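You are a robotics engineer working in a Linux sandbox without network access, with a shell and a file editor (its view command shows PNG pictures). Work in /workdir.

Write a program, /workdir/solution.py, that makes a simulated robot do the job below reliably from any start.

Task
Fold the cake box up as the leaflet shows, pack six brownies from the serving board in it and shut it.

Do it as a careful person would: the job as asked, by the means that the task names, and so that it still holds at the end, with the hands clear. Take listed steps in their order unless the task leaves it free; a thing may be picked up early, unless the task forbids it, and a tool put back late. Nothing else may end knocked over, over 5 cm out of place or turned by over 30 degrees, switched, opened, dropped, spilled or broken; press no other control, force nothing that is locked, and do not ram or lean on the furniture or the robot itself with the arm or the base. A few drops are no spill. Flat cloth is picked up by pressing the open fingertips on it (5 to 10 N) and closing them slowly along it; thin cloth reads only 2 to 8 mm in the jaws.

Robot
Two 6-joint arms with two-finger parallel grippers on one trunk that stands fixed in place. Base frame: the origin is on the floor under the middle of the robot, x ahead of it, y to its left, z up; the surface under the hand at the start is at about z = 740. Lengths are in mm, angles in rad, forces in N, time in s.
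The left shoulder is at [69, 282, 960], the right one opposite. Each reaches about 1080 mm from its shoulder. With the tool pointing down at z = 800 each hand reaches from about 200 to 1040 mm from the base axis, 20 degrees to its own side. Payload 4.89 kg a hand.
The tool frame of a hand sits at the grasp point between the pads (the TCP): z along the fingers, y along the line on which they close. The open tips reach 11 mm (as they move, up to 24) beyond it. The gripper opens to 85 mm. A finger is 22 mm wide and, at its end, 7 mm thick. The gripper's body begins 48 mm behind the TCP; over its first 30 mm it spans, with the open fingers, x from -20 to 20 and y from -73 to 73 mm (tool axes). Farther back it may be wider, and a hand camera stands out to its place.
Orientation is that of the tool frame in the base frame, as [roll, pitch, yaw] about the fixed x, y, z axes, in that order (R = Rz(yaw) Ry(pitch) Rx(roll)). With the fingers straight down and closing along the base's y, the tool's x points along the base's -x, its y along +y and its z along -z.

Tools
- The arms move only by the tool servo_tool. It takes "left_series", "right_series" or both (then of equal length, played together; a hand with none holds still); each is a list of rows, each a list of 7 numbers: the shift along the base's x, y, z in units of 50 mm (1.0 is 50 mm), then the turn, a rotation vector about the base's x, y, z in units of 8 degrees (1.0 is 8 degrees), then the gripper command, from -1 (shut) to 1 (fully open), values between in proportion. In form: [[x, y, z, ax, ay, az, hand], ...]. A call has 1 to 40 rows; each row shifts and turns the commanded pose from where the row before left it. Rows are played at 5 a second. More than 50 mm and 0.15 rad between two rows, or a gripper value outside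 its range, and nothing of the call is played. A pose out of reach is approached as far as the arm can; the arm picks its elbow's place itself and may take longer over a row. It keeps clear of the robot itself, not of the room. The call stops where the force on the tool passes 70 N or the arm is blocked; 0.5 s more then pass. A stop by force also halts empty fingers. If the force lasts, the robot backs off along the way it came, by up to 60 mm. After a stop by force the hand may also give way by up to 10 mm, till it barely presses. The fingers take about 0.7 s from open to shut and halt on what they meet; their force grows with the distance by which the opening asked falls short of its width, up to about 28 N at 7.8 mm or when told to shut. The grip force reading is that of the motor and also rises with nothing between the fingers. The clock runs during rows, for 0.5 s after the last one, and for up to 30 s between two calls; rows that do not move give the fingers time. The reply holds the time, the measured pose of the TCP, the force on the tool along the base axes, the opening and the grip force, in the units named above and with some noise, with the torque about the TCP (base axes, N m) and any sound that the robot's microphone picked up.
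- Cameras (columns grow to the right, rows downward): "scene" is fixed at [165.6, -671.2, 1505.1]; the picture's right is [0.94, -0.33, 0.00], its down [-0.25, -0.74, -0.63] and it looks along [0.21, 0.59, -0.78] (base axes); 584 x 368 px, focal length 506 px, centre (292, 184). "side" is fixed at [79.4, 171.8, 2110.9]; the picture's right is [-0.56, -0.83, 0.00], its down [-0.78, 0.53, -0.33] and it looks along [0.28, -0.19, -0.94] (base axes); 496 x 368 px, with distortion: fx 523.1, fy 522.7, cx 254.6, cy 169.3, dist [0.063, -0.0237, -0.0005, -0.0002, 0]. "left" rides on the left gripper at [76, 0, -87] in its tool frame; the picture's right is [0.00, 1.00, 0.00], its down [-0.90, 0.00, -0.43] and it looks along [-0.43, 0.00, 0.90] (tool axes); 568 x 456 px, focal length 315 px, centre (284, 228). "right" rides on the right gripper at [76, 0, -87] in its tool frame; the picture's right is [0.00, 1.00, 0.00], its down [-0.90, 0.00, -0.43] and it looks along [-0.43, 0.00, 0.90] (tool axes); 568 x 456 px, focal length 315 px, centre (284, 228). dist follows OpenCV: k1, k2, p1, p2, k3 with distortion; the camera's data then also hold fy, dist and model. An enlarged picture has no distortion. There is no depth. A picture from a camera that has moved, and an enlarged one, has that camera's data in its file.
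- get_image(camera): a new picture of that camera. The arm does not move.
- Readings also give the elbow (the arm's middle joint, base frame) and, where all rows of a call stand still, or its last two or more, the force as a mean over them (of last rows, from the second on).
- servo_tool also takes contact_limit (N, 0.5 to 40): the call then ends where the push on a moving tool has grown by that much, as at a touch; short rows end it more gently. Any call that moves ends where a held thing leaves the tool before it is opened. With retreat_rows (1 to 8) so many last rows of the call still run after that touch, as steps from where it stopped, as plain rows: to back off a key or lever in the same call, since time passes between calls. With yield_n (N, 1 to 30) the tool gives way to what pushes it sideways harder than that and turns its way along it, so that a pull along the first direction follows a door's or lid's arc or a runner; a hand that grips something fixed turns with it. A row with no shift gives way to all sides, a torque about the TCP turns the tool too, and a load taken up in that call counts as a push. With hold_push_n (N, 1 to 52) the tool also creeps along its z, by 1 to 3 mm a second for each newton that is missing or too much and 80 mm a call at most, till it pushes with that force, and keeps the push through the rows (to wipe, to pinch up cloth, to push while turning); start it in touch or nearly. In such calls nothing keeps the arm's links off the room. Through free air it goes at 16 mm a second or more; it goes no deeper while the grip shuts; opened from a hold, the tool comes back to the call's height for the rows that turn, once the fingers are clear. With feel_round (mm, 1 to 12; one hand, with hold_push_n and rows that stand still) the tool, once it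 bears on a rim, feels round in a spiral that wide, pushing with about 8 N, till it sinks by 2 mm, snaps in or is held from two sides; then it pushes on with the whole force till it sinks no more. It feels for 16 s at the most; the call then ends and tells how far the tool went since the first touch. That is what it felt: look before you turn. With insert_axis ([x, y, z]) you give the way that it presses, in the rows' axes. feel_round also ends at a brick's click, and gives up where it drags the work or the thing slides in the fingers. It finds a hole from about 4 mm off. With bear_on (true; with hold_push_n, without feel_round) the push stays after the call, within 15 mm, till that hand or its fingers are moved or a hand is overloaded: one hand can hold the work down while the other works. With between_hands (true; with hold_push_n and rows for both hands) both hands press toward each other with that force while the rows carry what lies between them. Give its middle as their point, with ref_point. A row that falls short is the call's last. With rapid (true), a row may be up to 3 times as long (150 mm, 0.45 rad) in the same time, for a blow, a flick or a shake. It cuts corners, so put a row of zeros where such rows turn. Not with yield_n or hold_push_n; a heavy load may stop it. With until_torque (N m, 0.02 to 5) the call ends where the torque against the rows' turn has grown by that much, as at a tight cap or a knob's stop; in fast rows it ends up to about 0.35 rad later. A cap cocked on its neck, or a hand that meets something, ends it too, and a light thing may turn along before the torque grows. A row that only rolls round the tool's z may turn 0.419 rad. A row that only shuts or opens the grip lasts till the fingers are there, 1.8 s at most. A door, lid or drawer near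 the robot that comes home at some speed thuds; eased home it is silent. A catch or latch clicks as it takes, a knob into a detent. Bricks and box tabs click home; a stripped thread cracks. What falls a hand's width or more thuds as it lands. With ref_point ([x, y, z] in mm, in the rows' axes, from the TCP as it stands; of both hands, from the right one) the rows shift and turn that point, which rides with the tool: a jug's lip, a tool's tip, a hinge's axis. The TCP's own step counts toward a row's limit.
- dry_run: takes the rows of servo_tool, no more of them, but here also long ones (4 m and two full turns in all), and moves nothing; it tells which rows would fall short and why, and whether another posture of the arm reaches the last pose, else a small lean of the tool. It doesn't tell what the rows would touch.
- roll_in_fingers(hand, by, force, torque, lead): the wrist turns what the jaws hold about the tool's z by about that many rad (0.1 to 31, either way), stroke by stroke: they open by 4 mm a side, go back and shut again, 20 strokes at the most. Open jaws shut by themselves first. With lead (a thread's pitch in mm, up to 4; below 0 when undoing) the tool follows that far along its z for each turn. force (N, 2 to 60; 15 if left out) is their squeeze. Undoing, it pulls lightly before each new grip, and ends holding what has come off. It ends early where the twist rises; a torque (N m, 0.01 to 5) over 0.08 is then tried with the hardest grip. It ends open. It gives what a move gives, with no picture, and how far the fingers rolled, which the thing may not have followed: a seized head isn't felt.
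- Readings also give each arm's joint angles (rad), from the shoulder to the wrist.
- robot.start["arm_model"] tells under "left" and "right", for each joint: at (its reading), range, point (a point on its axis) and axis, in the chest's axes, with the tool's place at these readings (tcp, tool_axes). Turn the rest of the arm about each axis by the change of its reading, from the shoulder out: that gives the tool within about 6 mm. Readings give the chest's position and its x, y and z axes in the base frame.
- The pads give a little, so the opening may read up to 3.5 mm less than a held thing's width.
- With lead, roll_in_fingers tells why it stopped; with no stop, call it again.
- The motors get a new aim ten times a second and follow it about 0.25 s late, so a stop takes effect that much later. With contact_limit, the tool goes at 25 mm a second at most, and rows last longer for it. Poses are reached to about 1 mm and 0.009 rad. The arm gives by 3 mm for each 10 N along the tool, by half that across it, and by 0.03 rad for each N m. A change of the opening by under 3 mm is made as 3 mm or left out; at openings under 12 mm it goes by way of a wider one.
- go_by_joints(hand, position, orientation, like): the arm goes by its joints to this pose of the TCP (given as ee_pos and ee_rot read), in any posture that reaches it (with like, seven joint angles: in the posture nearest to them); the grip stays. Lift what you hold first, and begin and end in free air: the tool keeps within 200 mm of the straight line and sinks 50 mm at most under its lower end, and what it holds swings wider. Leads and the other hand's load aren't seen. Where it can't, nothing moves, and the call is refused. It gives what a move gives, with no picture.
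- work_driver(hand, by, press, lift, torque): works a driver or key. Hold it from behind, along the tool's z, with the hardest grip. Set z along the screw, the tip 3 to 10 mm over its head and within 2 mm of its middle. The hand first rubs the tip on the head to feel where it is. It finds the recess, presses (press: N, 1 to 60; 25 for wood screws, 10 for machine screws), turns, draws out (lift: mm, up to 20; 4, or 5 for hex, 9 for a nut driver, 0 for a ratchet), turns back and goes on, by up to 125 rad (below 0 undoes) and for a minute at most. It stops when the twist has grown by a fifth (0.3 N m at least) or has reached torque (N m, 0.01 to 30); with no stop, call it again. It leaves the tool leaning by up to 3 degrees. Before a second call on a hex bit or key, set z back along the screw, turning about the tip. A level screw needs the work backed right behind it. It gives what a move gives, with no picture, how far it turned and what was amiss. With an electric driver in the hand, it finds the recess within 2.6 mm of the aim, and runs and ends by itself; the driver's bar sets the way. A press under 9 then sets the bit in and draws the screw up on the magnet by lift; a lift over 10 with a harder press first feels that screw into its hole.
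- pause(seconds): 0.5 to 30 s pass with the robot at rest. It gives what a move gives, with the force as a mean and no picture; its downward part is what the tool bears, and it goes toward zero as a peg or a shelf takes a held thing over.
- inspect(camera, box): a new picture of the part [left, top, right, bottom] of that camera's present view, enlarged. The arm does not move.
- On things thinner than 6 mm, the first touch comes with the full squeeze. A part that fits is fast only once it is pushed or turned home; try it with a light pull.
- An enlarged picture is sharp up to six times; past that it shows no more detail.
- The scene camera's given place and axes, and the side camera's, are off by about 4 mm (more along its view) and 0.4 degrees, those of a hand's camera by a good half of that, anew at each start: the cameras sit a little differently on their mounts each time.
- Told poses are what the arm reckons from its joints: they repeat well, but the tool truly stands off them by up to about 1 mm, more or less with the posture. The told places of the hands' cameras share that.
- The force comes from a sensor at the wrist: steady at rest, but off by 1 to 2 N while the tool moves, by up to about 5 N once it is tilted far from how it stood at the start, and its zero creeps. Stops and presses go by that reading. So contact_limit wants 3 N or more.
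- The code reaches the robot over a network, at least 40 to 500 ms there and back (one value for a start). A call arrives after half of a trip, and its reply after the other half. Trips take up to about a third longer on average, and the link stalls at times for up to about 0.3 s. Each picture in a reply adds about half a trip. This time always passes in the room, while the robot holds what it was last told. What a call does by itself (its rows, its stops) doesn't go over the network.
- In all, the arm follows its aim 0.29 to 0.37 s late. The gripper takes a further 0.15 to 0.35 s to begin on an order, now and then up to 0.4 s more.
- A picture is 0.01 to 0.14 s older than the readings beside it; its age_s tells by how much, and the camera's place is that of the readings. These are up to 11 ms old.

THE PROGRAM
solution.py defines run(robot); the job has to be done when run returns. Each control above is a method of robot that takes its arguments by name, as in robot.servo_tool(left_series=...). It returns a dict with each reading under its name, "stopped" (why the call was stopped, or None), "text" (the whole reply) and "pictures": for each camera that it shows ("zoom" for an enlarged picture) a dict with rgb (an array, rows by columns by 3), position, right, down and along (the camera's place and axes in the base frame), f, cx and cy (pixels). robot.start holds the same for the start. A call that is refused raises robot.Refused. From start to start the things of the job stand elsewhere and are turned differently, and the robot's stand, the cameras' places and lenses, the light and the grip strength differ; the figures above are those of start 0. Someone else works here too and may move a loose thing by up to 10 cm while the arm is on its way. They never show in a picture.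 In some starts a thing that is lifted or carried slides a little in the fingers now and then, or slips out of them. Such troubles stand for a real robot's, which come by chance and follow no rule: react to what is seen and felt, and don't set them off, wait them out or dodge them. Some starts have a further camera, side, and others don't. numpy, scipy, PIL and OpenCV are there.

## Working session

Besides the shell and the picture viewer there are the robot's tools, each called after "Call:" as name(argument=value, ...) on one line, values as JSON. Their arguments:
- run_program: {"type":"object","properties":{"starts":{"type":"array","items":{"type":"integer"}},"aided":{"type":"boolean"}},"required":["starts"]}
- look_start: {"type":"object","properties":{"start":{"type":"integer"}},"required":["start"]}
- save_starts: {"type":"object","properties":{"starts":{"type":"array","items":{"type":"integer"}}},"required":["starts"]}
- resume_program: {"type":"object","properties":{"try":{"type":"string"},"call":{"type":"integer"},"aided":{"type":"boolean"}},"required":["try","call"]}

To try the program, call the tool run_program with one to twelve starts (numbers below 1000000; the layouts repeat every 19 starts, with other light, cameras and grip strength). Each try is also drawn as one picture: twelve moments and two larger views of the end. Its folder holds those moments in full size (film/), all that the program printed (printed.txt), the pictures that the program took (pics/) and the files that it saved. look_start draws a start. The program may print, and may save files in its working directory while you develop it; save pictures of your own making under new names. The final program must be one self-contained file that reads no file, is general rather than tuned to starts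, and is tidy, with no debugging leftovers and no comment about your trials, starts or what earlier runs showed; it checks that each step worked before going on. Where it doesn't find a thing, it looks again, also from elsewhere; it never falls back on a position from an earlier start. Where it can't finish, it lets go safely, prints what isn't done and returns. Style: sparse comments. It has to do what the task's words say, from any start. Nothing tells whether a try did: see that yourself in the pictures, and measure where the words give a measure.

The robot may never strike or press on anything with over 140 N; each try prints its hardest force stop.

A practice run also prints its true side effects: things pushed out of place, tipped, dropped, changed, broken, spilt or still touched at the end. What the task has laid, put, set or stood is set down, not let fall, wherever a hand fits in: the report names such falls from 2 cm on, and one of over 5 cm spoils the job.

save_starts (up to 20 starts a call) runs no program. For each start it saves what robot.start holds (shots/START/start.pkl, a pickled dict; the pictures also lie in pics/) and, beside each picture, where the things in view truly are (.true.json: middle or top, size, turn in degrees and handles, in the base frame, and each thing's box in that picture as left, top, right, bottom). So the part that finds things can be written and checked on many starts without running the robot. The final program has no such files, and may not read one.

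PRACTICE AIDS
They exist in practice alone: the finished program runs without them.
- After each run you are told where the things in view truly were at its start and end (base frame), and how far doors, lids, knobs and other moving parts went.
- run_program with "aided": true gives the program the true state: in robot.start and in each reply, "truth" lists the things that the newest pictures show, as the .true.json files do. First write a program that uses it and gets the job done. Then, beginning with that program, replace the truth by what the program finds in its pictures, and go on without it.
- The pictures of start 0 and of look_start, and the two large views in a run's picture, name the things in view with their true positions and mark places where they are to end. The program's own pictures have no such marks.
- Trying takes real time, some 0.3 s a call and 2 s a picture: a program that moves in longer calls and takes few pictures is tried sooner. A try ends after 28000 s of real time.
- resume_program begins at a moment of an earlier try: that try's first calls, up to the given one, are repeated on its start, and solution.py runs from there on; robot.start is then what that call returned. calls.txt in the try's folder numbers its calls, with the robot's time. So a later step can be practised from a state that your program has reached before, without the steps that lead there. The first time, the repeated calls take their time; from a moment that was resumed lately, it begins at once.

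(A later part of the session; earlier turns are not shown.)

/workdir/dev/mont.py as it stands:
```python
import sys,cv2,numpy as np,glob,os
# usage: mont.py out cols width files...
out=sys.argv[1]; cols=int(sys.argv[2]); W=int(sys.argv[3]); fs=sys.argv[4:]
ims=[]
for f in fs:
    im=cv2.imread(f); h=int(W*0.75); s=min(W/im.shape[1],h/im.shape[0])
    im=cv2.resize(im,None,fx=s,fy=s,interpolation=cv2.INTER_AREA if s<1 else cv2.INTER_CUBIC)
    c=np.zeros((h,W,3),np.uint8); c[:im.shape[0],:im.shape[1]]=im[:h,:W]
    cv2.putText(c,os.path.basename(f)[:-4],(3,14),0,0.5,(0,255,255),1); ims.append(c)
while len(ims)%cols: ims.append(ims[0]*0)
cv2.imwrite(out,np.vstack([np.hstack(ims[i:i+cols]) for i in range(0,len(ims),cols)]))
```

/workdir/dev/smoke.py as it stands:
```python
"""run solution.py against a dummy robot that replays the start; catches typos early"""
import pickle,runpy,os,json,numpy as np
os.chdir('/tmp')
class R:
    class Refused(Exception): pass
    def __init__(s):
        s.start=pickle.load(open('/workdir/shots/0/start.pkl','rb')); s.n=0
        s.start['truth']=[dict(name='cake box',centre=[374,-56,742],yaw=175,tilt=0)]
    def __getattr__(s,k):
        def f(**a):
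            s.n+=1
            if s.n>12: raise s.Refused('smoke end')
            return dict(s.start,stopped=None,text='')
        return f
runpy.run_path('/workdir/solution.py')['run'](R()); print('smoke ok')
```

Call:
resume_program(try="150_start308", call=149)

```text
start 308: the program ran to its end; ended at 438 s after 21 calls; force stops 0; side effects: none; picture: runs/173_start308/film.png
truly, at the start (base frame, mm): cake box middle [506.0, -78.0, 741.0], turned 174.0 degrees; brownie middle [724.0, 91.0, 759.0], turned -87.0 degrees; cake box inside top [506.0, -79.0, 743.0], turned 174.0 degrees; brownie middle [760.0, -195.0, 759.0], turned -81.0 degrees; brownie middle [735.0, 20.0, 759.0], turned -82.0 degrees; brownie middle [713.0, 162.0, 759.0], turned -80.0 degrees; brownie middle [738.0, -52.0, 759.0], turned -78.0 degrees; brownie middle [749.0, -124.0, 759.0], turned -85.0 degrees; snowman head middle [753.0, 413.0, 767.0], turned -90.0 degrees; cake box left back ear middle [596.0, -192.0, 741.0], turned to 0.0 degrees (shut 90.0, open 0.0); cake box left lid wing middle [577.0, -295.0, 741.0], turned to 0.0 degrees (shut 90.0, open 0.0); snowman body middle [753.0, 463.0, 766.0], turned -90.0 degrees; wafer roll middle [695.0, 485.0, 762.0], turned 0.0 degrees; cake box back wall middle [496.0, -183.0, 741.0], turned to -0.0 degrees (shut 90.0, open 0.0); cake box left side middle [607.0, -87.0, 741.0], turned to 0.0 degrees (shut 90.0, open 0.0); cake box lid middle [486.0, -284.0, 741.0], turned to 0.0 degrees (shut 90.0, open 0.0)
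truly, at the end (base frame, mm): cake box middle [541.0, -30.0, 741.0], turned -171.0 degrees; brownie middle [724.0, 91.0, 759.0], turned -87.0 degrees; cake box inside top [541.0, -32.0, 743.0], turned -171.0 degrees; brownie middle [760.0, -195.0, 759.0], turned -81.0 degrees; brownie middle [735.0, 20.0, 759.0], turned -82.0 degrees; brownie middle [713.0, 162.0, 759.0], turned -80.0 degrees; brownie middle [738.0, -52.0, 759.0], turned -78.0 degrees; brownie middle [749.0, -124.0, 759.0], turned -85.0 degrees; cake box back wall middle [558.0, -135.0, 742.0], turned to 0.2 degrees (shut 90.0, open 0.0); cake box right back ear middle [496.0, -126.0, 761.0], turned to 80.2 degrees (shut 90.0, open 0.0); cake box left back ear middle [614.0, -107.0, 761.0], turned to 79.1 degrees (shut 90.0, open 0.0); cake box wall top middle [528.0, 52.0, 781.0], turned to 84.6 degrees (shut 90.0, open 0.0); cake box inner wall middle [529.0, 48.0, 762.0], turned to 94.3 degrees (shut 90.0, open 0.0); cake box front wall middle [527.0, 55.0, 761.0], turned to 89.2 degrees (shut 90.0, open 0.0); cake box right side middle [460.0, -43.0, 761.0], turned to 88.5 degrees (shut 90.0, open 0.0); cake box left front ear middle [585.0, 61.0, 762.0], turned to 89.5 degrees (shut 90.0, open 0.0)
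truly, parts that move: cake box left back ear turns from 90 (shut) to 0 (open) degrees: 0 at the start, 0 to 79.2 on the way, 79.1 at the end; cake box left lid wing turns from 90 (shut) to 0 (open) degrees: 0 at the start, 0 to 0 on the way, 0 at the end; cake box back wall turns from 90 (shut) to 0 (open) degrees: -0 at the start, -0 to 0.6 on the way, 0.2 at the end; cake box left side turns from 90 (shut) to 0 (open) degrees: 0 at the start, 0 to 88.6 on the way, 88.6 at the end; cake box lid turns from 90 (shut) to 0 (open) degrees: 0 at the start, 0 to 0 on the way, 0 at the end; cake box right back ear turns from 90 (shut) to 0 (open) degrees: 80.3 at the start, 80.2 to 80.3 on the way, 80.2 at the end; cake box inner wall turns from 90 (shut) to 0 (open) degrees: 4.4 at the start, 4.4 to 105.3 on the way, 94.3 at the end; cake box wall top turns from 90 (shut) to 0 (open) degrees: 53.8 at the start, 52.8 to 98.6 on the way, 84.6 at the end
   227 heard: click, click
85/84g0 85/84g2 42/42g1 32/33g1 29/29g1 29/27g1 26/25g2 21/19g5 26/25g7 26/20g18 21/15g20 15/10g16 18/15g8cc 18/15g7cc 30/30g0cc 30/30g0cc 0/0g28cc 0/0g25cc 0/0g27cc
LAST 3 rolling the front wall call 234 t438
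```

```bash
cd /workdir && cat dev/p1.py dev/p2.py > solution.py && python dev/smoke.py; awk 'length>110' solution.py; cp solution.py dev/sol_174.py; cp dev/p1.py dev/p1_174.py; cp dev/p2.py dev/p2_174.py; wc solution.py; diff dev/sol_149.py solution.py; ls runs | tail -5
```

```text
Stopped, as smoke end. Not done: finding the things, folding the sides, folding the ears, rolling the front wall, folding the back wall, folding the lid's wings and flap, packing the brownies, shutting the box.
smoke ok
 1321  7611 64572 solution.py
957a958,969
>     def seat_tabs(self, plane):
>         """Closing aslant lifts the tabs over the floor; a light grip then draws them into their slots."""
>         hand = self.front
>         for opening in (25, 20, 15, 10, 15):
>             hand.move(plane.from_inside(19, opening), step=1, rest=3)
>             if hand.read("gripper_width") > 33:
>                 # The inner wall is wedged edgewise between the fingers.
>                 hand.move(hand.offset(0, 60), rest=3)
>                 return
>         hand.move(hand.offset(hand.aim[1][:, 2] * 7), step=1, rest=3)
>         hand.move(plane.pose(-3.5, 19, 0, 30), step=1, rest=3)
> 
963c975
<         for attempt in range(3):
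---
>         for _ in range(3):
969c981
<             for inner, z in (((-22, 55), 31), ((-24, 44), 27), ((-25, 33), 22), ((-25, 22), 19)):
---
>             for *inner, z in ((-22, 55, 31), (-24, 44, 27), (-25, 33, 22), (-25, 22, 19), (-19, 19, 19)):
971,977c983,984
<             # Closing aslant lifts the tabs over the floor; they spring into their slots as the jaws open.
<             lean = 19 + 3 * attempt
<             hand.move(plane.from_inside(8, 31), step=1, rest=3)
<             for opening in (30, 25, 20, 15, 10):
<                 hand.move(plane.from_inside(lean, opening), step=1, rest=3)
<             hand.move(plane.from_inside(lean, 24), plane.pose(-3.5, 19, 0, 30), step=1, rest=3)
<             hand.move(plane.pose(-3.5, 70, 0, 30), step=15)
---
>             self.seat_tabs(plane)
>             hand.move(plane.pose(-3.5, 70, 0, hand.aim[2]), step=15)
169_start308
170_start308
171_start308
172_start308
173_start308
```

Call:
run_program(starts=[310,311,312,313,314,315,316,317,318,319])

```text
start 310: the program ran to its end; ended at 978 s after 423 calls; force stops 0; side effects: brownie was let fall 4 cm into its place; picture: runs/174_start310/film.png
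truly, at the start (base frame, mm): cake box middle [414.0, 48.0, 741.0], turned 153.0 degrees; brownie middle [651.0, 30.0, 759.0], turned -86.0 degrees; cake box inside top [413.0, 46.0, 743.0], turned 153.0 degrees; brownie middle [644.0, 102.0, 759.0], turned -91.0 degrees; brownie middle [649.0, -42.0, 759.0], turned -82.0 degrees; brownie middle [636.0, 173.0, 759.0], turned -84.0 degrees; brownie middle [656.0, -114.0, 759.0], turned -89.0 degrees; brownie middle [664.0, -186.0, 759.0], turned -85.0 degrees; cake box inner wall middle [482.0, 183.0, 741.0], turned to 0.0 degrees (shut 90.0, open 0.0); cake box wall top middle [472.0, 163.0, 741.0], turned to 0.0 degrees (shut 90.0, open 0.0); cake box front wall middle [462.0, 143.0, 741.0], turned to -0.0 degrees (shut 90.0, open 0.0); snowman head middle [653.0, 413.0, 767.0], turned -90.0 degrees; cake box left front ear middle [552.0, 99.0, 741.0], turned to -0.0 degrees (shut 90.0, open 0.0); cake box right front ear middle [372.0, 189.0, 741.0], turned to 0.0 degrees (shut 90.0, open 0.0); snowman body middle [653.0, 463.0, 766.0], turned -90.0 degrees; wafer roll middle [595.0, 485.0, 762.0], turned 0.0 degrees
truly, at the end (base frame, mm): cake box middle [457.0, -8.0, 741.0], turned -175.0 degrees; brownie middle [407.0, 17.0, 754.0], turned -84.0 degrees; cake box inside top [457.0, -10.0, 743.0], turned -175.0 degrees; brownie middle [454.0, 21.0, 754.0], turned -85.0 degrees; brownie middle [500.0, 26.0, 754.0], turned -88.0 degrees; brownie middle [414.0, -42.0, 754.0], turned -85.0 degrees; brownie middle [460.0, -39.0, 754.0], turned -85.0 degrees; brownie middle [505.0, -34.0, 754.0], turned -85.0 degrees; snowman head middle [653.0, 413.0, 767.0], turned -90.0 degrees; wafer roll middle [595.0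, 485.0, 762.0], turned 0.0 degrees; snowman body middle [653.0, 463.0, 766.0], turned -90.0 degrees; cake box wall top middle [449.0, 75.0, 780.0], turned to 94.7 degrees (shut 90.0, open 0.0); cake box back wall middle [465.0, -95.0, 761.0], turned to 86.8 degrees (shut 90.0, open 0.0); candy stick middle [653.0, 511.0, 776.0], turned -90.0 degrees; cake box right back ear middle [406.0, -97.0, 761.0], turned to 89.2 degrees (shut 90.0, open 0.0); cake box front wall middle [449.0, 78.0, 761.0], turned to 89.3 degrees (shut 90.0, open 0.0)
truly, parts that move: cake box inner wall turns from 90 (shut) to 0 (open) degrees: 0 at the start, -2.4 to 110.7 on the way, 84.2 at the end; cake box wall top turns from 90 (shut) to 0 (open) degrees: 0 at the start, 0 to 108.9 on the way, 94.7 at the end; cake box front wall turns from 90 (shut) to 0 (open) degrees: -0 at the start, -0.1 to 91.2 on the way, 89.3 at the end; cake box left front ear turns from 90 (shut) to 0 (open) degrees: -0 at the start, -36.4 to 154 on the way, 89.5 at the end; cake box right front ear turns from 90 (shut) to 0 (open) degrees: 0 at the start, -33.7 to 157.3 on the way, 89.5 at the end; cake box left lid wing turns from 90 (shut) to 0 (open) degrees: 0 at the start, 0 to 172 on the way, 92.8 at the end; cake box left back ear turns from 90 (shut) to 0 (open) degrees: 0 at the start, -36.4 to 153.9 on the way, 89.2 at the end; cake box lid turns from 90 (shut) to 0 (open) degrees: 0 at the start, -0.6 to 94 on the way, 94 at the end
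The box is folded, packed with six brownies and shut.

start 311: the program ran to its end; ended at 1004 s after 430 calls; force stops 0; side effects: none; picture: runs/174_start311/film.png
truly, at the start (base frame, mm): cake box middle [604.0, 63.0, 742.0], turned -51.0 degrees; brownie middle [644.0, -217.0, 759.0], turned -133.0 degrees; cake box inside top [606.0, 64.0, 743.0], turned -51.0 degrees; brownie middle [599.0, -274.0, 759.0], turned -129.0 degrees; brownie middle [740.0, -110.0, 759.0], turned -130.0 degrees; brownie middle [830.0, 3.0, 759.0], turned -128.0 degrees; brownie middle [785.0, -54.0, 759.0], turned -135.0 degrees; brownie middle [689.0, -161.0, 759.0], turned -126.0 degrees; cake box left side middle [540.0, 141.0, 742.0], turned to -0.0 degrees (shut 90.0, open 0.0); cake box left back ear middle [622.0, 208.0, 742.0], turned to 0.0 degrees (shut 90.0, open 0.0); leaflet middle [821.0, -295.0, 873.0], turned -137.0 degrees; cake box left front ear middle [457.0, 73.0, 742.0], turned to -0.0 degrees (shut 90.0, open 0.0); cake box back wall middle [687.0, 130.0, 742.0], turned to -0.1 degrees (shut 90.0, open 0.0); cake box front wall middle [522.0, -4.0, 742.0], turned to -0.0 degrees (shut 90.0, open 0.0); cake box wall top middle [504.0, -19.0, 742.0], turned to 0.0 degrees (shut 90.0, open 0.0); cake box left lid wing middle [709.0, 267.0, 741.0], turned to 0.0 degrees (shut 90.0, open 0.0)
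truly, at the end (base frame, mm): cake box middle [565.0, -10.0, 741.0], turned -42.0 degrees; brownie middle [511.0, 0.0, 754.0], turned -132.0 degrees; cake box inside top [567.0, -9.0, 743.0], turned -42.0 degrees; brownie middle [545.0, -30.0, 754.0], turned -132.0 degrees; brownie middle [580.0, -62.0, 754.0], turned -132.0 degrees; brownie middle [552.0, 46.0, 754.0], turned -132.0 degrees; brownie middle [586.0, 15.0, 754.0], turned -132.0 degrees; brownie middle [619.0, -16.0, 754.0], turned -132.0 degrees; cake box right front ear middle [552.0, -110.0, 761.0], turned to 89.5 degrees (shut 90.0, open 0.0); cake box wall top middle [510.0, -72.0, 780.0], turned to 92.2 degrees (shut 90.0, open 0.0); cake box left back ear middle [577.0, 92.0, 761.0], turned to 89.2 degrees (shut 90.0, open 0.0); cake box front wall middle [507.0, -74.0, 761.0], turned to 89.2 degrees (shut 90.0, open 0.0); leaflet middle [821.0, -295.0, 873.0], turned -137.0 degrees; cake box inner wall middle [512.0, -69.0, 761.0], turned to 86.8 degrees (shut 90.0, open 0.0); cake box lid flap middle [515.0, -66.0, 762.0], turned to 85.1 degrees (shut 90.0, open 0.0)
truly, parts that move: cake box left side turns from 90 (shut) to 0 (open) degrees: -0 at the start, -0 to 146.4 on the way, 89.2 at the end; cake box left back ear turns from 90 (shut) to 0 (open) degrees: 0 at the start, -27.9 to 156.8 on the way, 89.2 at the end; cake box left front ear turns from 90 (shut) to 0 (open) degrees: -0 at the start, -27.9 to 158.1 on the way, 89.5 at the end; cake box back wall turns from 90 (shut) to 0 (open) degrees: -0.1 at the start, -0.2 to 90.6 on the way, 86.8 at the end; cake box front wall turns from 90 (shut) to 0 (open) degrees: -0 at the start, -0 to 90.3 on the way, 89.2 at the end; cake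 box wall top turns from 90 (shut) to 0 (open) degrees: 0 at the start, 0 to 108.1 on the way, 92.2 at the end; cake box left lid wing turns from 90 (shut) to 0 (open) degrees: 0 at the start, 0 to 172 on the way, 92.7 at the end; cake box right front ear turns from 90 (shut) to 0 (open) degrees: -0 at the start, -66 to 153.7 on the way, 89.5 at the end
The box is folded, packed with six brownies and shut.

start 312: the program ran to its end; ended at 943 s after 413 calls; force stops 0; side effects: none; picture: runs/174_start312/film.png
truly, at the start (base frame, mm): cake box middle [618.0, 30.0, 741.0], turned 125.0 degrees; brownie middle [895.0, 16.0, 759.0], turned -133.0 degrees; cake box inside top [616.0, 29.0, 743.0], turned 125.0 degrees; brownie middle [845.0, -36.0, 759.0], turned -140.0 degrees; brownie middle [739.0, -134.0, 759.0], turned -131.0 degrees; brownie middle [639.0, -238.0, 759.0], turned -134.0 degrees; brownie middle [795.0, -88.0, 759.0], turned -135.0 degrees; brownie middle [689.0, -186.0, 759.0], turned -138.0 degrees; cake box right front ear middle [649.0, 174.0, 741.0], turned to 0.0 degrees (shut 90.0, open 0.0); cake box inner wall middle [742.0, 116.0, 741.0], turned to 0.0 degrees (shut 90.0, open 0.0); cake box wall top middle [724.0, 103.0, 741.0], turned to 0.0 degrees (shut 90.0, open 0.0); cake box front wall middle [705.0, 90.0, 741.0], turned to -0.0 degrees (shut 90.0, open 0.0); cake box right side middle [560.0, 113.0, 741.0], turned to 0.0 degrees (shut 90.0, open 0.0); leaflet middle [885.0, -269.0, 873.0], turned -134.0 degrees; cake box left lid wing middle [497.0, -165.0, 741.0], turned to 0.0 degrees (shut 90.0, open 0.0); cake box left back ear middle [588.0, -113.0, 741.0], turned to 0.0 degrees (shut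 90.0, open 0.0)
truly, at the end (base frame, mm): cake box middle [683.0, 82.0, 741.0], turned 135.0 degrees; brownie middle [671.0, 136.0, 754.0], turned -135.0 degrees; cake box inside top [682.0, 80.0, 743.0], turned 135.0 degrees; brownie middle [701.0, 103.0, 754.0], turned -135.0 degrees; brownie middle [735.0, 70.0, 754.0], turned -135.0 degrees; brownie middle [627.0, 92.0, 754.0], turned -134.0 degrees; brownie middle [660.0, 60.0, 754.0], turned -135.0 degrees; brownie middle [693.0, 28.0, 754.0], turned -135.0 degrees
truly, parts that move: cake box right front ear turns from 90 (shut) to 0 (open) degrees: 0 at the start, -39.5 to 153.6 on the way, 89.5 at the end; cake box inner wall turns from 90 (shut) to 0 (open) degrees: 0 at the start, -1.8 to 108.8 on the way, 87.9 at the end; cake box wall top turns from 90 (shut) to 0 (open) degrees: 0 at the start, 0 to 102.2 on the way, 91.1 at the end; cake box front wall turns from 90 (shut) to 0 (open) degrees: -0 at the start, -0.1 to 91.8 on the way, 89.2 at the end; cake box right side turns from 90 (shut) to 0 (open) degrees: 0 at the start, 0 to 149.5 on the way, 89.1 at the end; cake box left lid wing turns from 90 (shut) to 0 (open) degrees: 0 at the start, 0 to 172 on the way, 92.3 at the end; cake box left back ear turns from 90 (shut) to 0 (open) degrees: 0 at the start, -27.8 to 154.3 on the way, 89.3 at the end; cake box left side turns from 90 (shut) to 0 (open) degrees: 0 at the start, 0 to 146.2 on the way, 89.1 at the end
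The box is folded, packed with six brownies and shut.

start 313: the program ran to its end; ended at 1035 s after 410 calls; force stops 0; side effects: none; picture: runs/174_start313/film.png
truly, at the start (base frame, mm): cake box middle [500.0, 1.0, 741.0], turned 141.0 degrees; brownie middle [531.0, -291.0, 759.0], turned -136.0 degrees; cake box inside top [499.0, 0.0, 743.0], turned 141.0 degrees; brownie middle [692.0, -147.0, 759.0], turned -137.0 degrees; brownie middle [583.0, -240.0, 759.0], turned -140.0 degrees; brownie middle [796.0, -47.0, 759.0], turned -135.0 degrees; brownie middle [744.0, -97.0, 759.0], turned -142.0 degrees; brownie middle [634.0, -190.0, 759.0], turned -133.0 degrees; cake box wall top middle [582.0, 101.0, 741.0], turned to 0.0 degrees (shut 90.0, open 0.0); cake box inner wall middle [596.0, 119.0, 741.0], turned to 0.0 degrees (shut 90.0, open 0.0); cake box front wall middle [568.0, 84.0, 741.0], turned to -0.0 degrees (shut 90.0, open 0.0); cake box right front ear middle [490.0, 148.0, 741.0], turned to 0.0 degrees (shut 90.0, open 0.0); cake box right side middle [422.0, 65.0, 741.0], turned to 0.0 degrees (shut 90.0, open 0.0); cake box left front ear middle [646.0, 21.0, 741.0], turned to 0.0 degrees (shut 90.0, open 0.0); cake box left side middle [579.0, -63.0, 741.0], turned to 0.0 degrees (shut 90.0, open 0.0); leaflet middle [807.0, -335.0, 873.0], turned -140.0 degrees
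truly, at the end (base frame, mm): cake box middle [662.0, 94.0, 741.0], turned 134.0 degrees; brownie middle [652.0, 150.0, 754.0], turned -136.0 degrees; cake box inside top [661.0, 93.0, 743.0], turned 134.0 degrees; brownie middle [685.0, 114.0, 754.0], turned -136.0 degrees; brownie middle [715.0, 82.0, 754.0], turned -136.0 degrees; brownie middle [608.0, 106.0, 754.0], turned -136.0 degrees; brownie middle [640.0, 74.0, 754.0], turned -136.0 degrees; brownie middle [671.0, 40.0, 754.0], turned -136.0 degrees; leaflet middle [807.0, -335.0, 873.0], turned -140.0 degrees; serving board middle [665.0, -170.0, 744.0], turned -138.0 degrees
truly, parts that move: cake box wall top turns from 90 (shut) to 0 (open) degrees: 0 at the start, 0 to 110.1 on the way, 89.4 at the end; cake box inner wall turns from 90 (shut) to 0 (open) degrees: 0 at the start, -2.2 to 107.3 on the way, 89.5 at the end; cake box front wall turns from 90 (shut) to 0 (open) degrees: -0 at the start, -0 to 90.9 on the way, 89.2 at the end; cake box right front ear turns from 90 (shut) to 0 (open) degrees: 0 at the start, -48.2 to 157.8 on the way, 89.5 at the end; cake box right side turns from 90 (shut) to 0 (open) degrees: 0 at the start, 0 to 151.8 on the way, 89.3 at the end; cake box left front ear turns from 90 (shut) to 0 (open) degrees: 0 at the start, -29.9 to 154.6 on the way, 89.5 at the end; cake box left side turns from 90 (shut) to 0 (open) degrees: 0 at the start, 0 to 147.1 on the way, 89.3 at the end; cake box left lid wing turns from 90 (shut) to 0 (open) degrees: 0 at the start, 0 to 172 on the way, 93 at the end
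The box is folded, packed with six brownies and shut.

start 314: the program ran to its end; ended at 1002 s after 427 calls; force stops 0; side effects: none; picture: runs/174_start314/film.png
truly, at the start (base frame, mm): cake box middle [617.0, 173.0, 742.0], turned -67.0 degrees; brownie middle [739.0, 24.0, 759.0], turned 43.0 degrees; cake box inside top [619.0, 173.0, 743.0], turned -67.0 degrees; brownie middle [788.0, 77.0, 759.0], turned 47.0 degrees; brownie middle [690.0, -28.0, 759.0], turned 50.0 degrees; brownie middle [635.0, -75.0, 759.0], turned 46.0 degrees; brownie middle [536.0, -180.0, 759.0], turned 48.0 degrees; brownie middle [585.0, -127.0, 759.0], turned 41.0 degrees; cake box left side middle [578.0, 266.0, 742.0], turned to -0.0 degrees (shut 90.0, open 0.0); cake box left front ear middle [479.0, 224.0, 742.0], turned to -0.0 degrees (shut 90.0, open 0.0); cake box front wall middle [519.0, 132.0, 742.0], turned to -0.0 degrees (shut 90.0, open 0.0); cake box wall top middle [498.0, 123.0, 742.0], turned to 0.0 degrees (shut 90.0, open 0.0); cake box left back ear middle [675.0, 307.0, 742.0], turned to 0.0 degrees (shut 90.0, open 0.0); cake box inner wall middle [478.0, 114.0, 742.0], turned to 0.0 degrees (shut 90.0, open 0.0); cake box back wall middle [715.0, 214.0, 742.0], turned to -0.1 degrees (shut 90.0, open 0.0); cake box right side middle [657.0, 80.0, 742.0], turned to -0.0 degrees (shut 90.0, open 0.0)
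truly, at the end (base frame, mm): cake box middle [526.0, 84.0, 741.0], turned -46.0 degrees; brownie middle [473.0, 98.0, 754.0], turned 44.0 degrees; cake box inside top [528.0, 86.0, 743.0], turned -46.0 degrees; brownie middle [505.0, 68.0, 754.0], turned -46.0 degrees; brownie middle [538.0, 34.0, 754.0], turned 44.0 degrees; brownie middle [518.0, 141.0, 754.0], turned 44.0 degrees; brownie middle [550.0, 107.0, 754.0], turned 44.0 degrees; brownie middle [580.0, 75.0, 754.0], turned 44.0 degrees; cake box left back ear middle [545.0, 185.0, 761.0], turned to 89.2 degrees (shut 90.0, open 0.0); cake box left lid wing middle [477.0, 143.0, 765.0], turned to 92.5 degrees (shut 90.0, open 0.0); cake box left side middle [470.0, 143.0, 761.0], turned to 89.5 degrees (shut 90.0, open 0.0); leaflet middle [760.0, -199.0, 873.0], turned -136.0 degrees; cake box back wall middle [590.0, 145.0, 761.0], turned to 86.8 degrees (shut 90.0, open 0.0); cake box lid middle [531.0, 89.0, 780.0], turned to 93.8 degrees (shut 90.0, open 0.0); cake box right front ear middle [506.0, -15.0, 761.0], turned to 89.5 degrees (shut 90.0, open 0.0)
truly, parts that move: cake box left side turns from 90 (shut) to 0 (open) degrees: -0 at the start, -0 to 155.4 on the way, 89.5 at the end; cake box left front ear turns from 90 (shut) to 0 (open) degrees: -0 at the start, -61.3 to 158.2 on the way, 89.5 at the end; cake box front wall turns from 90 (shut) to 0 (open) degrees: -0 at the start, -0.1 to 90.8 on the way, 89.2 at the end; cake box wall top turns from 90 (shut) to 0 (open) degrees: 0 at the start, 0 to 100.8 on the way, 92.5 at the end; cake box left back ear turns from 90 (shut) to 0 (open) degrees: 0 at the start, -61.3 to 156.5 on the way, 89.2 at the end; cake box inner wall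 turns from 90 (shut) to 0 (open) degrees: 0 at the start, -2.1 to 106.4 on the way, 86.5 at the end; cake box back wall turns from 90 (shut) to 0 (open) degrees: -0.1 at the start, -0.4 to 90.6 on the way, 86.8 at the end; cake box right side turns from 90 (shut) to 0 (open) degrees: -0 at the start, -0 to 154.5 on the way, 89.4 at the end
The box is folded, packed with six brownies and shut.

start 315: the program ran to its end; ended at 1084 s after 449 calls; force stops 0; side effects: none; picture: runs/174_start315/film.png
truly, at the start (base frame, mm): cake box middle [423.0, -108.0, 741.0], turned -147.0 degrees; brownie middle [634.0, 181.0, 759.0], turned -83.0 degrees; cake box inside top [424.0, -109.0, 743.0], turned -147.0 degrees; brownie middle [664.0, -178.0, 759.0], turned -84.0 degrees; brownie middle [648.0, -35.0, 759.0], turned -81.0 degrees; brownie middle [649.0, 37.0, 759.0], turned -85.0 degrees; brownie middle [656.0, -107.0, 759.0], turned -88.0 degrees; brownie middle [642.0, 109.0, 759.0], turned -90.0 degrees; cake box lid flap middle [590.0, -361.0, 741.0], turned to 0.0 degrees (shut 90.0, open 0.0); cake box lid middle [537.0, -281.0, 741.0], turned to 0.0 degrees (shut 90.0, open 0.0); cake box left lid wing middle [615.0, -232.0, 741.0], turned to 0.0 degrees (shut 90.0, open 0.0); cake box right lid wing middle [462.0, -333.0, 741.0], turned to 0.0 degrees (shut 90.0, open 0.0); cake box back wall middle [481.0, -196.0, 741.0], turned to -0.0 degrees (shut 90.0, open 0.0); cake box left back ear middle [565.0, -140.0, 741.0], turned to 0.0 degrees (shut 90.0, open 0.0); cake box right back ear middle [397.0, -251.0, 741.0], turned to 0.0 degrees (shut 90.0, open 0.0); serving board middle [651.0, 1.0, 744.0], turned -86.0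 degrees
truly, at the end (base frame, mm): cake box middle [454.0, 0.0, 741.0], turned -176.0 degrees; brownie middle [406.0, 25.0, 754.0], turned -85.0 degrees; cake box inside top [454.0, -2.0, 743.0], turned -176.0 degrees; brownie middle [451.0, 29.0, 754.0], turned -85.0 degrees; brownie middle [497.0, 32.0, 754.0], turned -85.0 degrees; brownie middle [412.0, -35.0, 754.0], turned -176.0 degrees; brownie middle [456.0, -31.0, 754.0], turned -85.0 degrees; brownie middle [503.0, -28.0, 754.0], turned -85.0 degrees; cake box wall top middle [448.0, 83.0, 780.0], turned to 91.6 degrees (shut 90.0, open 0.0); cake box front wall middle [447.0, 86.0, 761.0], turned to 89.2 degrees (shut 90.0, open 0.0); cake box back wall middle [461.0, -88.0, 761.0], turned to 86.8 degrees (shut 90.0, open 0.0); cake box left front ear middle [505.0, 87.0, 761.0], turned to 89.5 degrees (shut 90.0, open 0.0); cake box right back ear middle [401.0, -88.0, 761.0], turned to 89.2 degrees (shut 90.0, open 0.0); cake box inner wall middle [448.0, 79.0, 761.0], turned to 87.4 degrees (shut 90.0, open 0.0); cake box lid flap middle [448.0, 75.0, 763.0], turned to 85.4 degrees (shut 90.0, open 0.0); cake box right front ear middle [390.0, 78.0, 761.0], turned to 89.5 degrees (shut 90.0, open 0.0)
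truly, parts that move: cake box lid flap turns from 90 (shut) to 0 (open) degrees: 0 at the start, 0 to 103.9 on the way, 85.4 at the end; cake box lid turns from 90 (shut) to 0 (open) degrees: 0 at the start, -0.6 to 93.8 on the way, 93.8 at the end; cake box left lid wing turns from 90 (shut) to 0 (open) degrees: 0 at the start, 0 to 172 on the way, 93.3 at the end; cake box right lid wing turns from 90 (shut) to 0 (open) degrees: 0 at the start, 0 to 172 on the way, 93.3 at the end; cake box back wall turns from 90 (shut) to 0 (open) degrees: -0 at the start, -0.5 to 90.6 on the way, 86.8 at the end; cake box left back ear turns from 90 (shut) to 0 (open) degrees: 0 at the start, -34.8 to 158.3 on the way, 89.2 at the end; cake box right back ear turns from 90 (shut) to 0 (open) degrees: 0 at the start, -30 to 154.5 on the way, 89.2 at the end; cake box left side turns from 90 (shut) to 0 (open) degrees: 0 at the start, 0 to 148.3 on the way, 89.1 at the end
The box is folded, packed with six brownies and shut.

start 316: the program ran to its end; ended at 922 s after 410 calls; force stops 0; side effects: none; picture: runs/174_start316/film.png
truly, at the start (base frame, mm): cake box middle [529.0, -12.0, 741.0], turned 113.0 degrees; brownie middle [822.0, 1.0, 759.0], turned -129.0 degrees; cake box inside top [528.0, -13.0, 743.0], turned 113.0 degrees; brownie middle [677.0, -160.0, 759.0], turned -127.0 degrees; brownie middle [776.0, -55.0, 759.0], turned -136.0 degrees; brownie middle [730.0, -110.0, 759.0], turned -131.0 degrees; brownie middle [585.0, -270.0, 759.0], turned -130.0 degrees; brownie middle [631.0, -215.0, 759.0], turned -134.0 degrees; cake box right front ear middle [589.0, 123.0, 741.0], turned to 0.0 degrees (shut 90.0, open 0.0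); cake box right side middle [490.0, 81.0, 741.0], turned to 0.0 degrees (shut 90.0, open 0.0); leaflet middle [798.0, -289.0, 873.0], turned -138.0 degrees; cake box front wall middle [627.0, 29.0, 741.0], turned to -0.0 degrees (shut 90.0, open 0.0); cake box wall top middle [648.0, 38.0, 741.0], turned to 0.0 degrees (shut 90.0, open 0.0); cake box right back ear middle [393.0, 40.0, 741.0], turned to 0.0 degrees (shut 90.0, open 0.0); cake box inner wall middle [669.0, 47.0, 741.0], turned to 0.0 degrees (shut 90.0, open 0.0); cake box back wall middle [431.0, -53.0, 741.0], turned to -0.0 degrees (shut 90.0, open 0.0)
truly, at the end (base frame, mm): cake box middle [661.0, 114.0, 741.0], turned 140.0 degrees; brownie middle [644.0, 165.0, 754.0], turned -130.0 degrees; cake box inside top [660.0, 112.0, 743.0], turned 140.0 degrees; brownie middle [679.0, 135.0, 754.0], turned -130.0 degrees; brownie middle [714.0, 105.0, 754.0], turned -130.0 degrees; brownie middle [604.0, 118.0, 754.0], turned -130.0 degrees; brownie middle [640.0, 87.0, 754.0], turned -130.0 degrees; brownie middle [675.0, 58.0, 754.0], turned -130.0 degrees; leaflet middle [798.0, -289.0, 873.0], turned -138.0 degrees
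truly, parts that move: cake box right front ear turns from 90 (shut) to 0 (open) degrees: 0 at the start, -56.9 to 158.6 on the way, 89.5 at the end; cake box right side turns from 90 (shut) to 0 (open) degrees: 0 at the start, 0 to 154.1 on the way, 89.2 at the end; cake box front wall turns from 90 (shut) to 0 (open) degrees: -0 at the start, -0 to 91.4 on the way, 89.3 at the end; cake box wall top turns from 90 (shut) to 0 (open) degrees: 0 at the start, 0 to 108 on the way, 82.2 at the end; cake box right back ear turns from 90 (shut) to 0 (open) degrees: 0 at the start, -56.9 to 157.2 on the way, 89.6 at the end; cake box inner wall turns from 90 (shut) to 0 (open) degrees: 0 at the start, -2 to 109.1 on the way, 96.7 at the end; cake box back wall turns from 90 (shut) to 0 (open) degrees: -0 at the start, -0.1 to 90.6 on the way, 86.9 at the end; cake box left back ear turns from 90 (shut) to 0 (open) degrees: 0 at the start, -27.3 to 152.8 on the way, 89.6 at the end
The box is folded, packed with six brownies and shut.

start 317: the program ran to its end; ended at 920 s after 408 calls; force stops 0; side effects: none; picture: runs/174_start317/film.png
truly, at the start (base frame, mm): cake box middle [742.0, 198.0, 741.0], turned 135.0 degrees; brownie middle [747.0, -111.0, 759.0], turned -129.0 degrees; cake box inside top [741.0, 197.0, 743.0], turned 135.0 degrees; brownie middle [981.0, 162.0, 759.0], turned -128.0 degrees; brownie middle [838.0, 1.0, 759.0], turned -126.0 degrees; brownie middle [935.0, 107.0, 759.0], turned -135.0 degrees; brownie middle [890.0, 51.0, 759.0], turned -130.0 degrees; brownie middle [792.0, -55.0, 759.0], turned -133.0 degrees; cake box right side middle [671.0, 269.0, 741.0], turned to 0.0 degrees (shut 90.0, open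 0.0); cake box right front ear middle [747.0, 345.0, 741.0], turned to 0.0 degrees (shut 90.0, open 0.0); cake box lid flap middle [528.0, -17.0, 741.0], turned to 0.0 degrees (shut 90.0, open 0.0); cake box right back ear middle [596.0, 194.0, 741.0], turned to 0.0 degrees (shut 90.0, open 0.0); cake box left lid wing middle [659.0, -16.0, 741.0], turned to 0.0 degrees (shut 90.0, open 0.0); cake box front wall middle [817.0, 273.0, 741.0], turned to -0.0 degrees (shut 90.0, open 0.0); cake box wall top middle [834.0, 289.0, 741.0], turned to 0.0 degrees (shut 90.0, open 0.0); cake box inner wall middle [849.0, 305.0, 741.0], turned to 0.0 degrees (shut 90.0, open 0.0)
truly, at the end (base frame, mm): cake box middle [722.0, 166.0, 741.0], turned 142.0 degrees; brownie middle [705.0, 218.0, 754.0], turned -128.0 degrees; cake box inside top [721.0, 165.0, 743.0], turned 142.0 degrees; brownie middle [742.0, 189.0, 754.0], turned -128.0 degrees; brownie middle [776.0, 162.0, 754.0], turned -128.0 degrees; brownie middle [667.0, 170.0, 754.0], turned -128.0 degrees; brownie middle [704.0, 143.0, 754.0], turned -128.0 degrees; brownie middle [739.0, 111.0, 754.0], turned -128.0 degrees
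truly, parts that move: cake box right side turns from 90 (shut) to 0 (open) degrees: 0 at the start, 0 to 146.7 on the way, 89.1 at the end; cake box right front ear turns from 90 (shut) to 0 (open) degrees: 0 at the start, -28.1 to 156.7 on the way, 89.5 at the end; cake box lid flap turns from 90 (shut) to 0 (open) degrees: 0 at the start, 0 to 105.4 on the way, 85.3 at the end; cake box right back ear turns from 90 (shut) to 0 (open) degrees: 0 at the start, -28.1 to 155.9 on the way, 89.2 at the end; cake box left lid wing turns from 90 (shut) to 0 (open) degrees: 0 at the start, 0 to 172 on the way, 92.1 at the end; cake box front wall turns from 90 (shut) to 0 (open) degrees: -0 at the start, -0.1 to 90.6 on the way, 89.2 at the end; cake box wall top turns from 90 (shut) to 0 (open) degrees: 0 at the start, 0 to 98.4 on the way, 90.9 at the end; cake box inner wall turns from 90 (shut) to 0 (open) degrees: 0 at the start, -2.5 to 107.9 on the way, 88.1 at the end
The box is folded, packed with six brownies and shut.

start 318: the program ran to its end; ended at 953 s after 414 calls; force stops 0; side effects: none; picture: runs/174_start318/film.png
truly, at the start (base frame, mm): cake box middle [582.0, -19.0, 741.0], turned 129.0 degrees; brownie middle [696.0, -143.0, 759.0], turned -135.0 degrees; cake box inside top [581.0, -20.0, 743.0], turned 129.0 degrees; brownie middle [589.0, -240.0, 759.0], turned -138.0 degrees; brownie middle [796.0, -40.0, 759.0], turned -133.0 degrees; brownie middle [640.0, -189.0, 759.0], turned -131.0 degrees; brownie middle [746.0, -92.0, 759.0], turned -140.0 degrees; brownie middle [539.0, -292.0, 759.0], turned -134.0 degrees; cake box right front ear middle [602.0, 127.0, 741.0], turned to 0.0 degrees (shut 90.0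, open 0.0); cake box right side middle [518.0, 60.0, 741.0], turned to 0.0 degrees (shut 90.0, open 0.0); cake box front wall middle [665.0, 49.0, 741.0], turned to -0.0 degrees (shut 90.0, open 0.0); cake box wall top middle [682.0, 63.0, 741.0], turned to 0.0 degrees (shut 90.0, open 0.0); cake box inner wall middle [700.0, 77.0, 741.0], turned to 0.0 degrees (shut 90.0, open 0.0); cake box right back ear middle [437.0, -7.0, 741.0], turned to 0.0 degrees (shut 90.0, open 0.0); cake box left front ear middle [729.0, -29.0, 741.0], turned to 0.0 degrees (shut 90.0, open 0.0); cake box back wall middle [500.0, -86.0, 741.0], turned to -0.0 degrees (shut 90.0, open 0.0)
truly, at the end (base frame, mm): cake box middle [658.0, 98.0, 741.0], turned 136.0 degrees; brownie middle [646.0, 150.0, 754.0], turned -135.0 degrees; cake box inside top [656.0, 96.0, 743.0], turned 136.0 degrees; brownie middle [677.0, 120.0, 754.0], turned -134.0 degrees; brownie middle [711.0, 88.0, 754.0], turned -135.0 degrees; brownie middle [603.0, 109.0, 754.0], turned -134.0 degrees; brownie middle [637.0, 77.0, 754.0], turned -135.0 degrees; brownie middle [670.0, 44.0, 754.0], turned -135.0 degrees; serving board middle [669.0, -168.0, 744.0], turned -137.0 degrees
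truly, parts that move: cake box right front ear turns from 90 (shut) to 0 (open) degrees: 0 at the start, -53.2 to 158.6 on the way, 89.5 at the end; cake box right side turns from 90 (shut) to 0 (open) degrees: 0 at the start, 0 to 153.2 on the way, 89.3 at the end; cake box front wall turns from 90 (shut) to 0 (open) degrees: -0 at the start, -0 to 91.2 on the way, 89.2 at the end; cake box wall top turns from 90 (shut) to 0 (open) degrees: 0 at the start, 0 to 109.7 on the way, 91.1 at the end; cake box inner wall turns from 90 (shut) to 0 (open) degrees: 0 at the start, -2.2 to 107.8 on the way, 87.8 at the end; cake box right back ear turns from 90 (shut) to 0 (open) degrees: 0 at the start, -53.2 to 156.4 on the way, 89.3 at the end; cake box left front ear turns from 90 (shut) to 0 (open) degrees: 0 at the start, -25.2 to 155.7 on the way, 89.5 at the end; cake box back wall turns from 90 (shut) to 0 (open) degrees: -0 at the start, -0.1 to 90.6 on the way, 86.9 at the end
The box is folded, packed with six brownies and shut.

start 319: the program ran to its end; ended at 991 s after 432 calls; force stops 0; side effects: none; picture: runs/174_start319/film.png
truly, at the start (base frame, mm): cake box middle [693.0, 57.0, 742.0], turned 135.0 degrees; brownie middle [793.0, -106.0, 759.0], turned -131.0 degrees; cake box inside top [692.0, 56.0, 743.0], turned 135.0 degrees; brownie middle [695.0, -212.0, 759.0], turned -134.0 degrees; brownie middle [650.0, -267.0, 759.0], turned -130.0 degrees; brownie middle [741.0, -156.0, 759.0], turned -127.0 degrees; brownie middle [884.0, 6.0, 759.0], turned -129.0 degrees; brownie middle [839.0, -50.0, 759.0], turned -136.0 degrees; cake box right back ear middle [547.0, 55.0, 742.0], turned to 0.0 degrees (shut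 90.0, open 0.0); cake box right side middle [622.0, 129.0, 742.0], turned to -0.0 degrees (shut 90.0, open 0.0); cake box lid flap middle [476.0, -156.0, 741.0], turned to 0.0 degrees (shut 90.0, open 0.0); cake box back wall middle [617.0, -18.0, 742.0], turned to -0.1 degrees (shut 90.0, open 0.0); cake box left lid wing middle [608.0, -156.0, 741.0], turned to 0.0 degrees (shut 90.0, open 0.0); cake box right lid wing middle [479.0, -25.0, 741.0], turned to 0.0 degrees (shut 90.0, open 0.0); cake box lid middle [545.0, -88.0, 741.0], turned to 0.1 degrees (shut 90.0, open 0.0); cake box right front ear middle [699.0, 204.0, 742.0], turned to -0.0 degrees (shut 90.0, open 0.0)
truly, at the end (base frame, mm): cake box middle [682.0, 71.0, 741.0], turned 140.0 degrees; brownie middle [666.0, 122.0, 754.0], turned -130.0 degrees; cake box inside top [681.0, 70.0, 743.0], turned 140.0 degrees; brownie middle [701.0, 93.0, 754.0], turned -130.0 degrees; brownie middle [736.0, 64.0, 754.0], turned -130.0 degrees; brownie middle [628.0, 78.0, 754.0], turned -130.0 degrees; brownie middle [662.0, 49.0, 754.0], turned 141.0 degrees; brownie middle [698.0, 19.0, 754.0], turned -129.0 degrees
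truly, parts that move: cake box right back ear turns from 90 (shut) to 0 (open) degrees: 0 at the start, -27.9 to 156.1 on the way, 89.5 at the end; cake box right side turns from 90 (shut) to 0 (open) degrees: -0 at the start, -0 to 146.5 on the way, 89.1 at the end; cake box lid flap turns from 90 (shut) to 0 (open) degrees: 0 at the start, 0 to 105.1 on the way, 85.5 at the end; cake box back wall turns from 90 (shut) to 0 (open) degrees: -0.1 at the start, -0.1 to 90.6 on the way, 86.8 at the end; cake box left lid wing turns from 90 (shut) to 0 (open) degrees: 0 at the start, 0 to 172 on the way, 92.4 at the end; cake box right lid wing turns from 90 (shut) to 0 (open) degrees: 0 at the start, 0 to 172 on the way, 92.2 at the end; cake box lid turns from 90 (shut) to 0 (open) degrees: 0.1 at the start, -1.2 to 93.8 on the way, 93.8 at the end; cake box right front ear turns from 90 (shut) to 0 (open) degrees: -0 at the start, -27.9 to 157 on the way, 89.5 at the end
The box is folded, packed with six brownies and shut.
```

```bash
cd /workdir && cat runs/174_start310/printed.txt | tail -20; ls runs/174_start310/pics | tail -60 | tr '\n' ' '; mkdir -p /tmp/ends; rm -f /tmp/ends/*; for d in runs/174_start*; do cp $(ls $d/pics/*.png | tail -1) /tmp/ends/$(basename $d).png; done; python dev/mont.py /tmp/ends.png 4 400 /tmp/ends/*.png
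```

```text
The box is folded, packed with six brownies and shut.
328_left.json 328_left.png 332_left.json 332_left.png 342_left.json 342_left.png 344_left.json 344_left.png 346_left.json 346_left.png 348_left.json 348_left.png 355_left.json 355_left.png 358_left.json 358_left.png 362_left.json 362_left.png 372_left.json 372_left.png 374_left.json 374_left.png 376_left.json 376_left.png 378_left.json 378_left.png 383_left.json 383_left.png 387_left.json 387_left.png 397_left.json 397_left.png 399_left.json 399_left.png 401_left.json 401_left.png 403_left.json 403_left.png 408_left.json 408_left.png 412_left.json 412_left.png 421_left.json 421_left.png 423_left.json 423_left.png 425_left.json 425_left.png 428_left.json 428_left.png 433_left.json 433_left.png 440_right.json 440_right.png 465_left.json 465_left.png 472_left.json 472_left.png 475_right.json 475_right.png 
```

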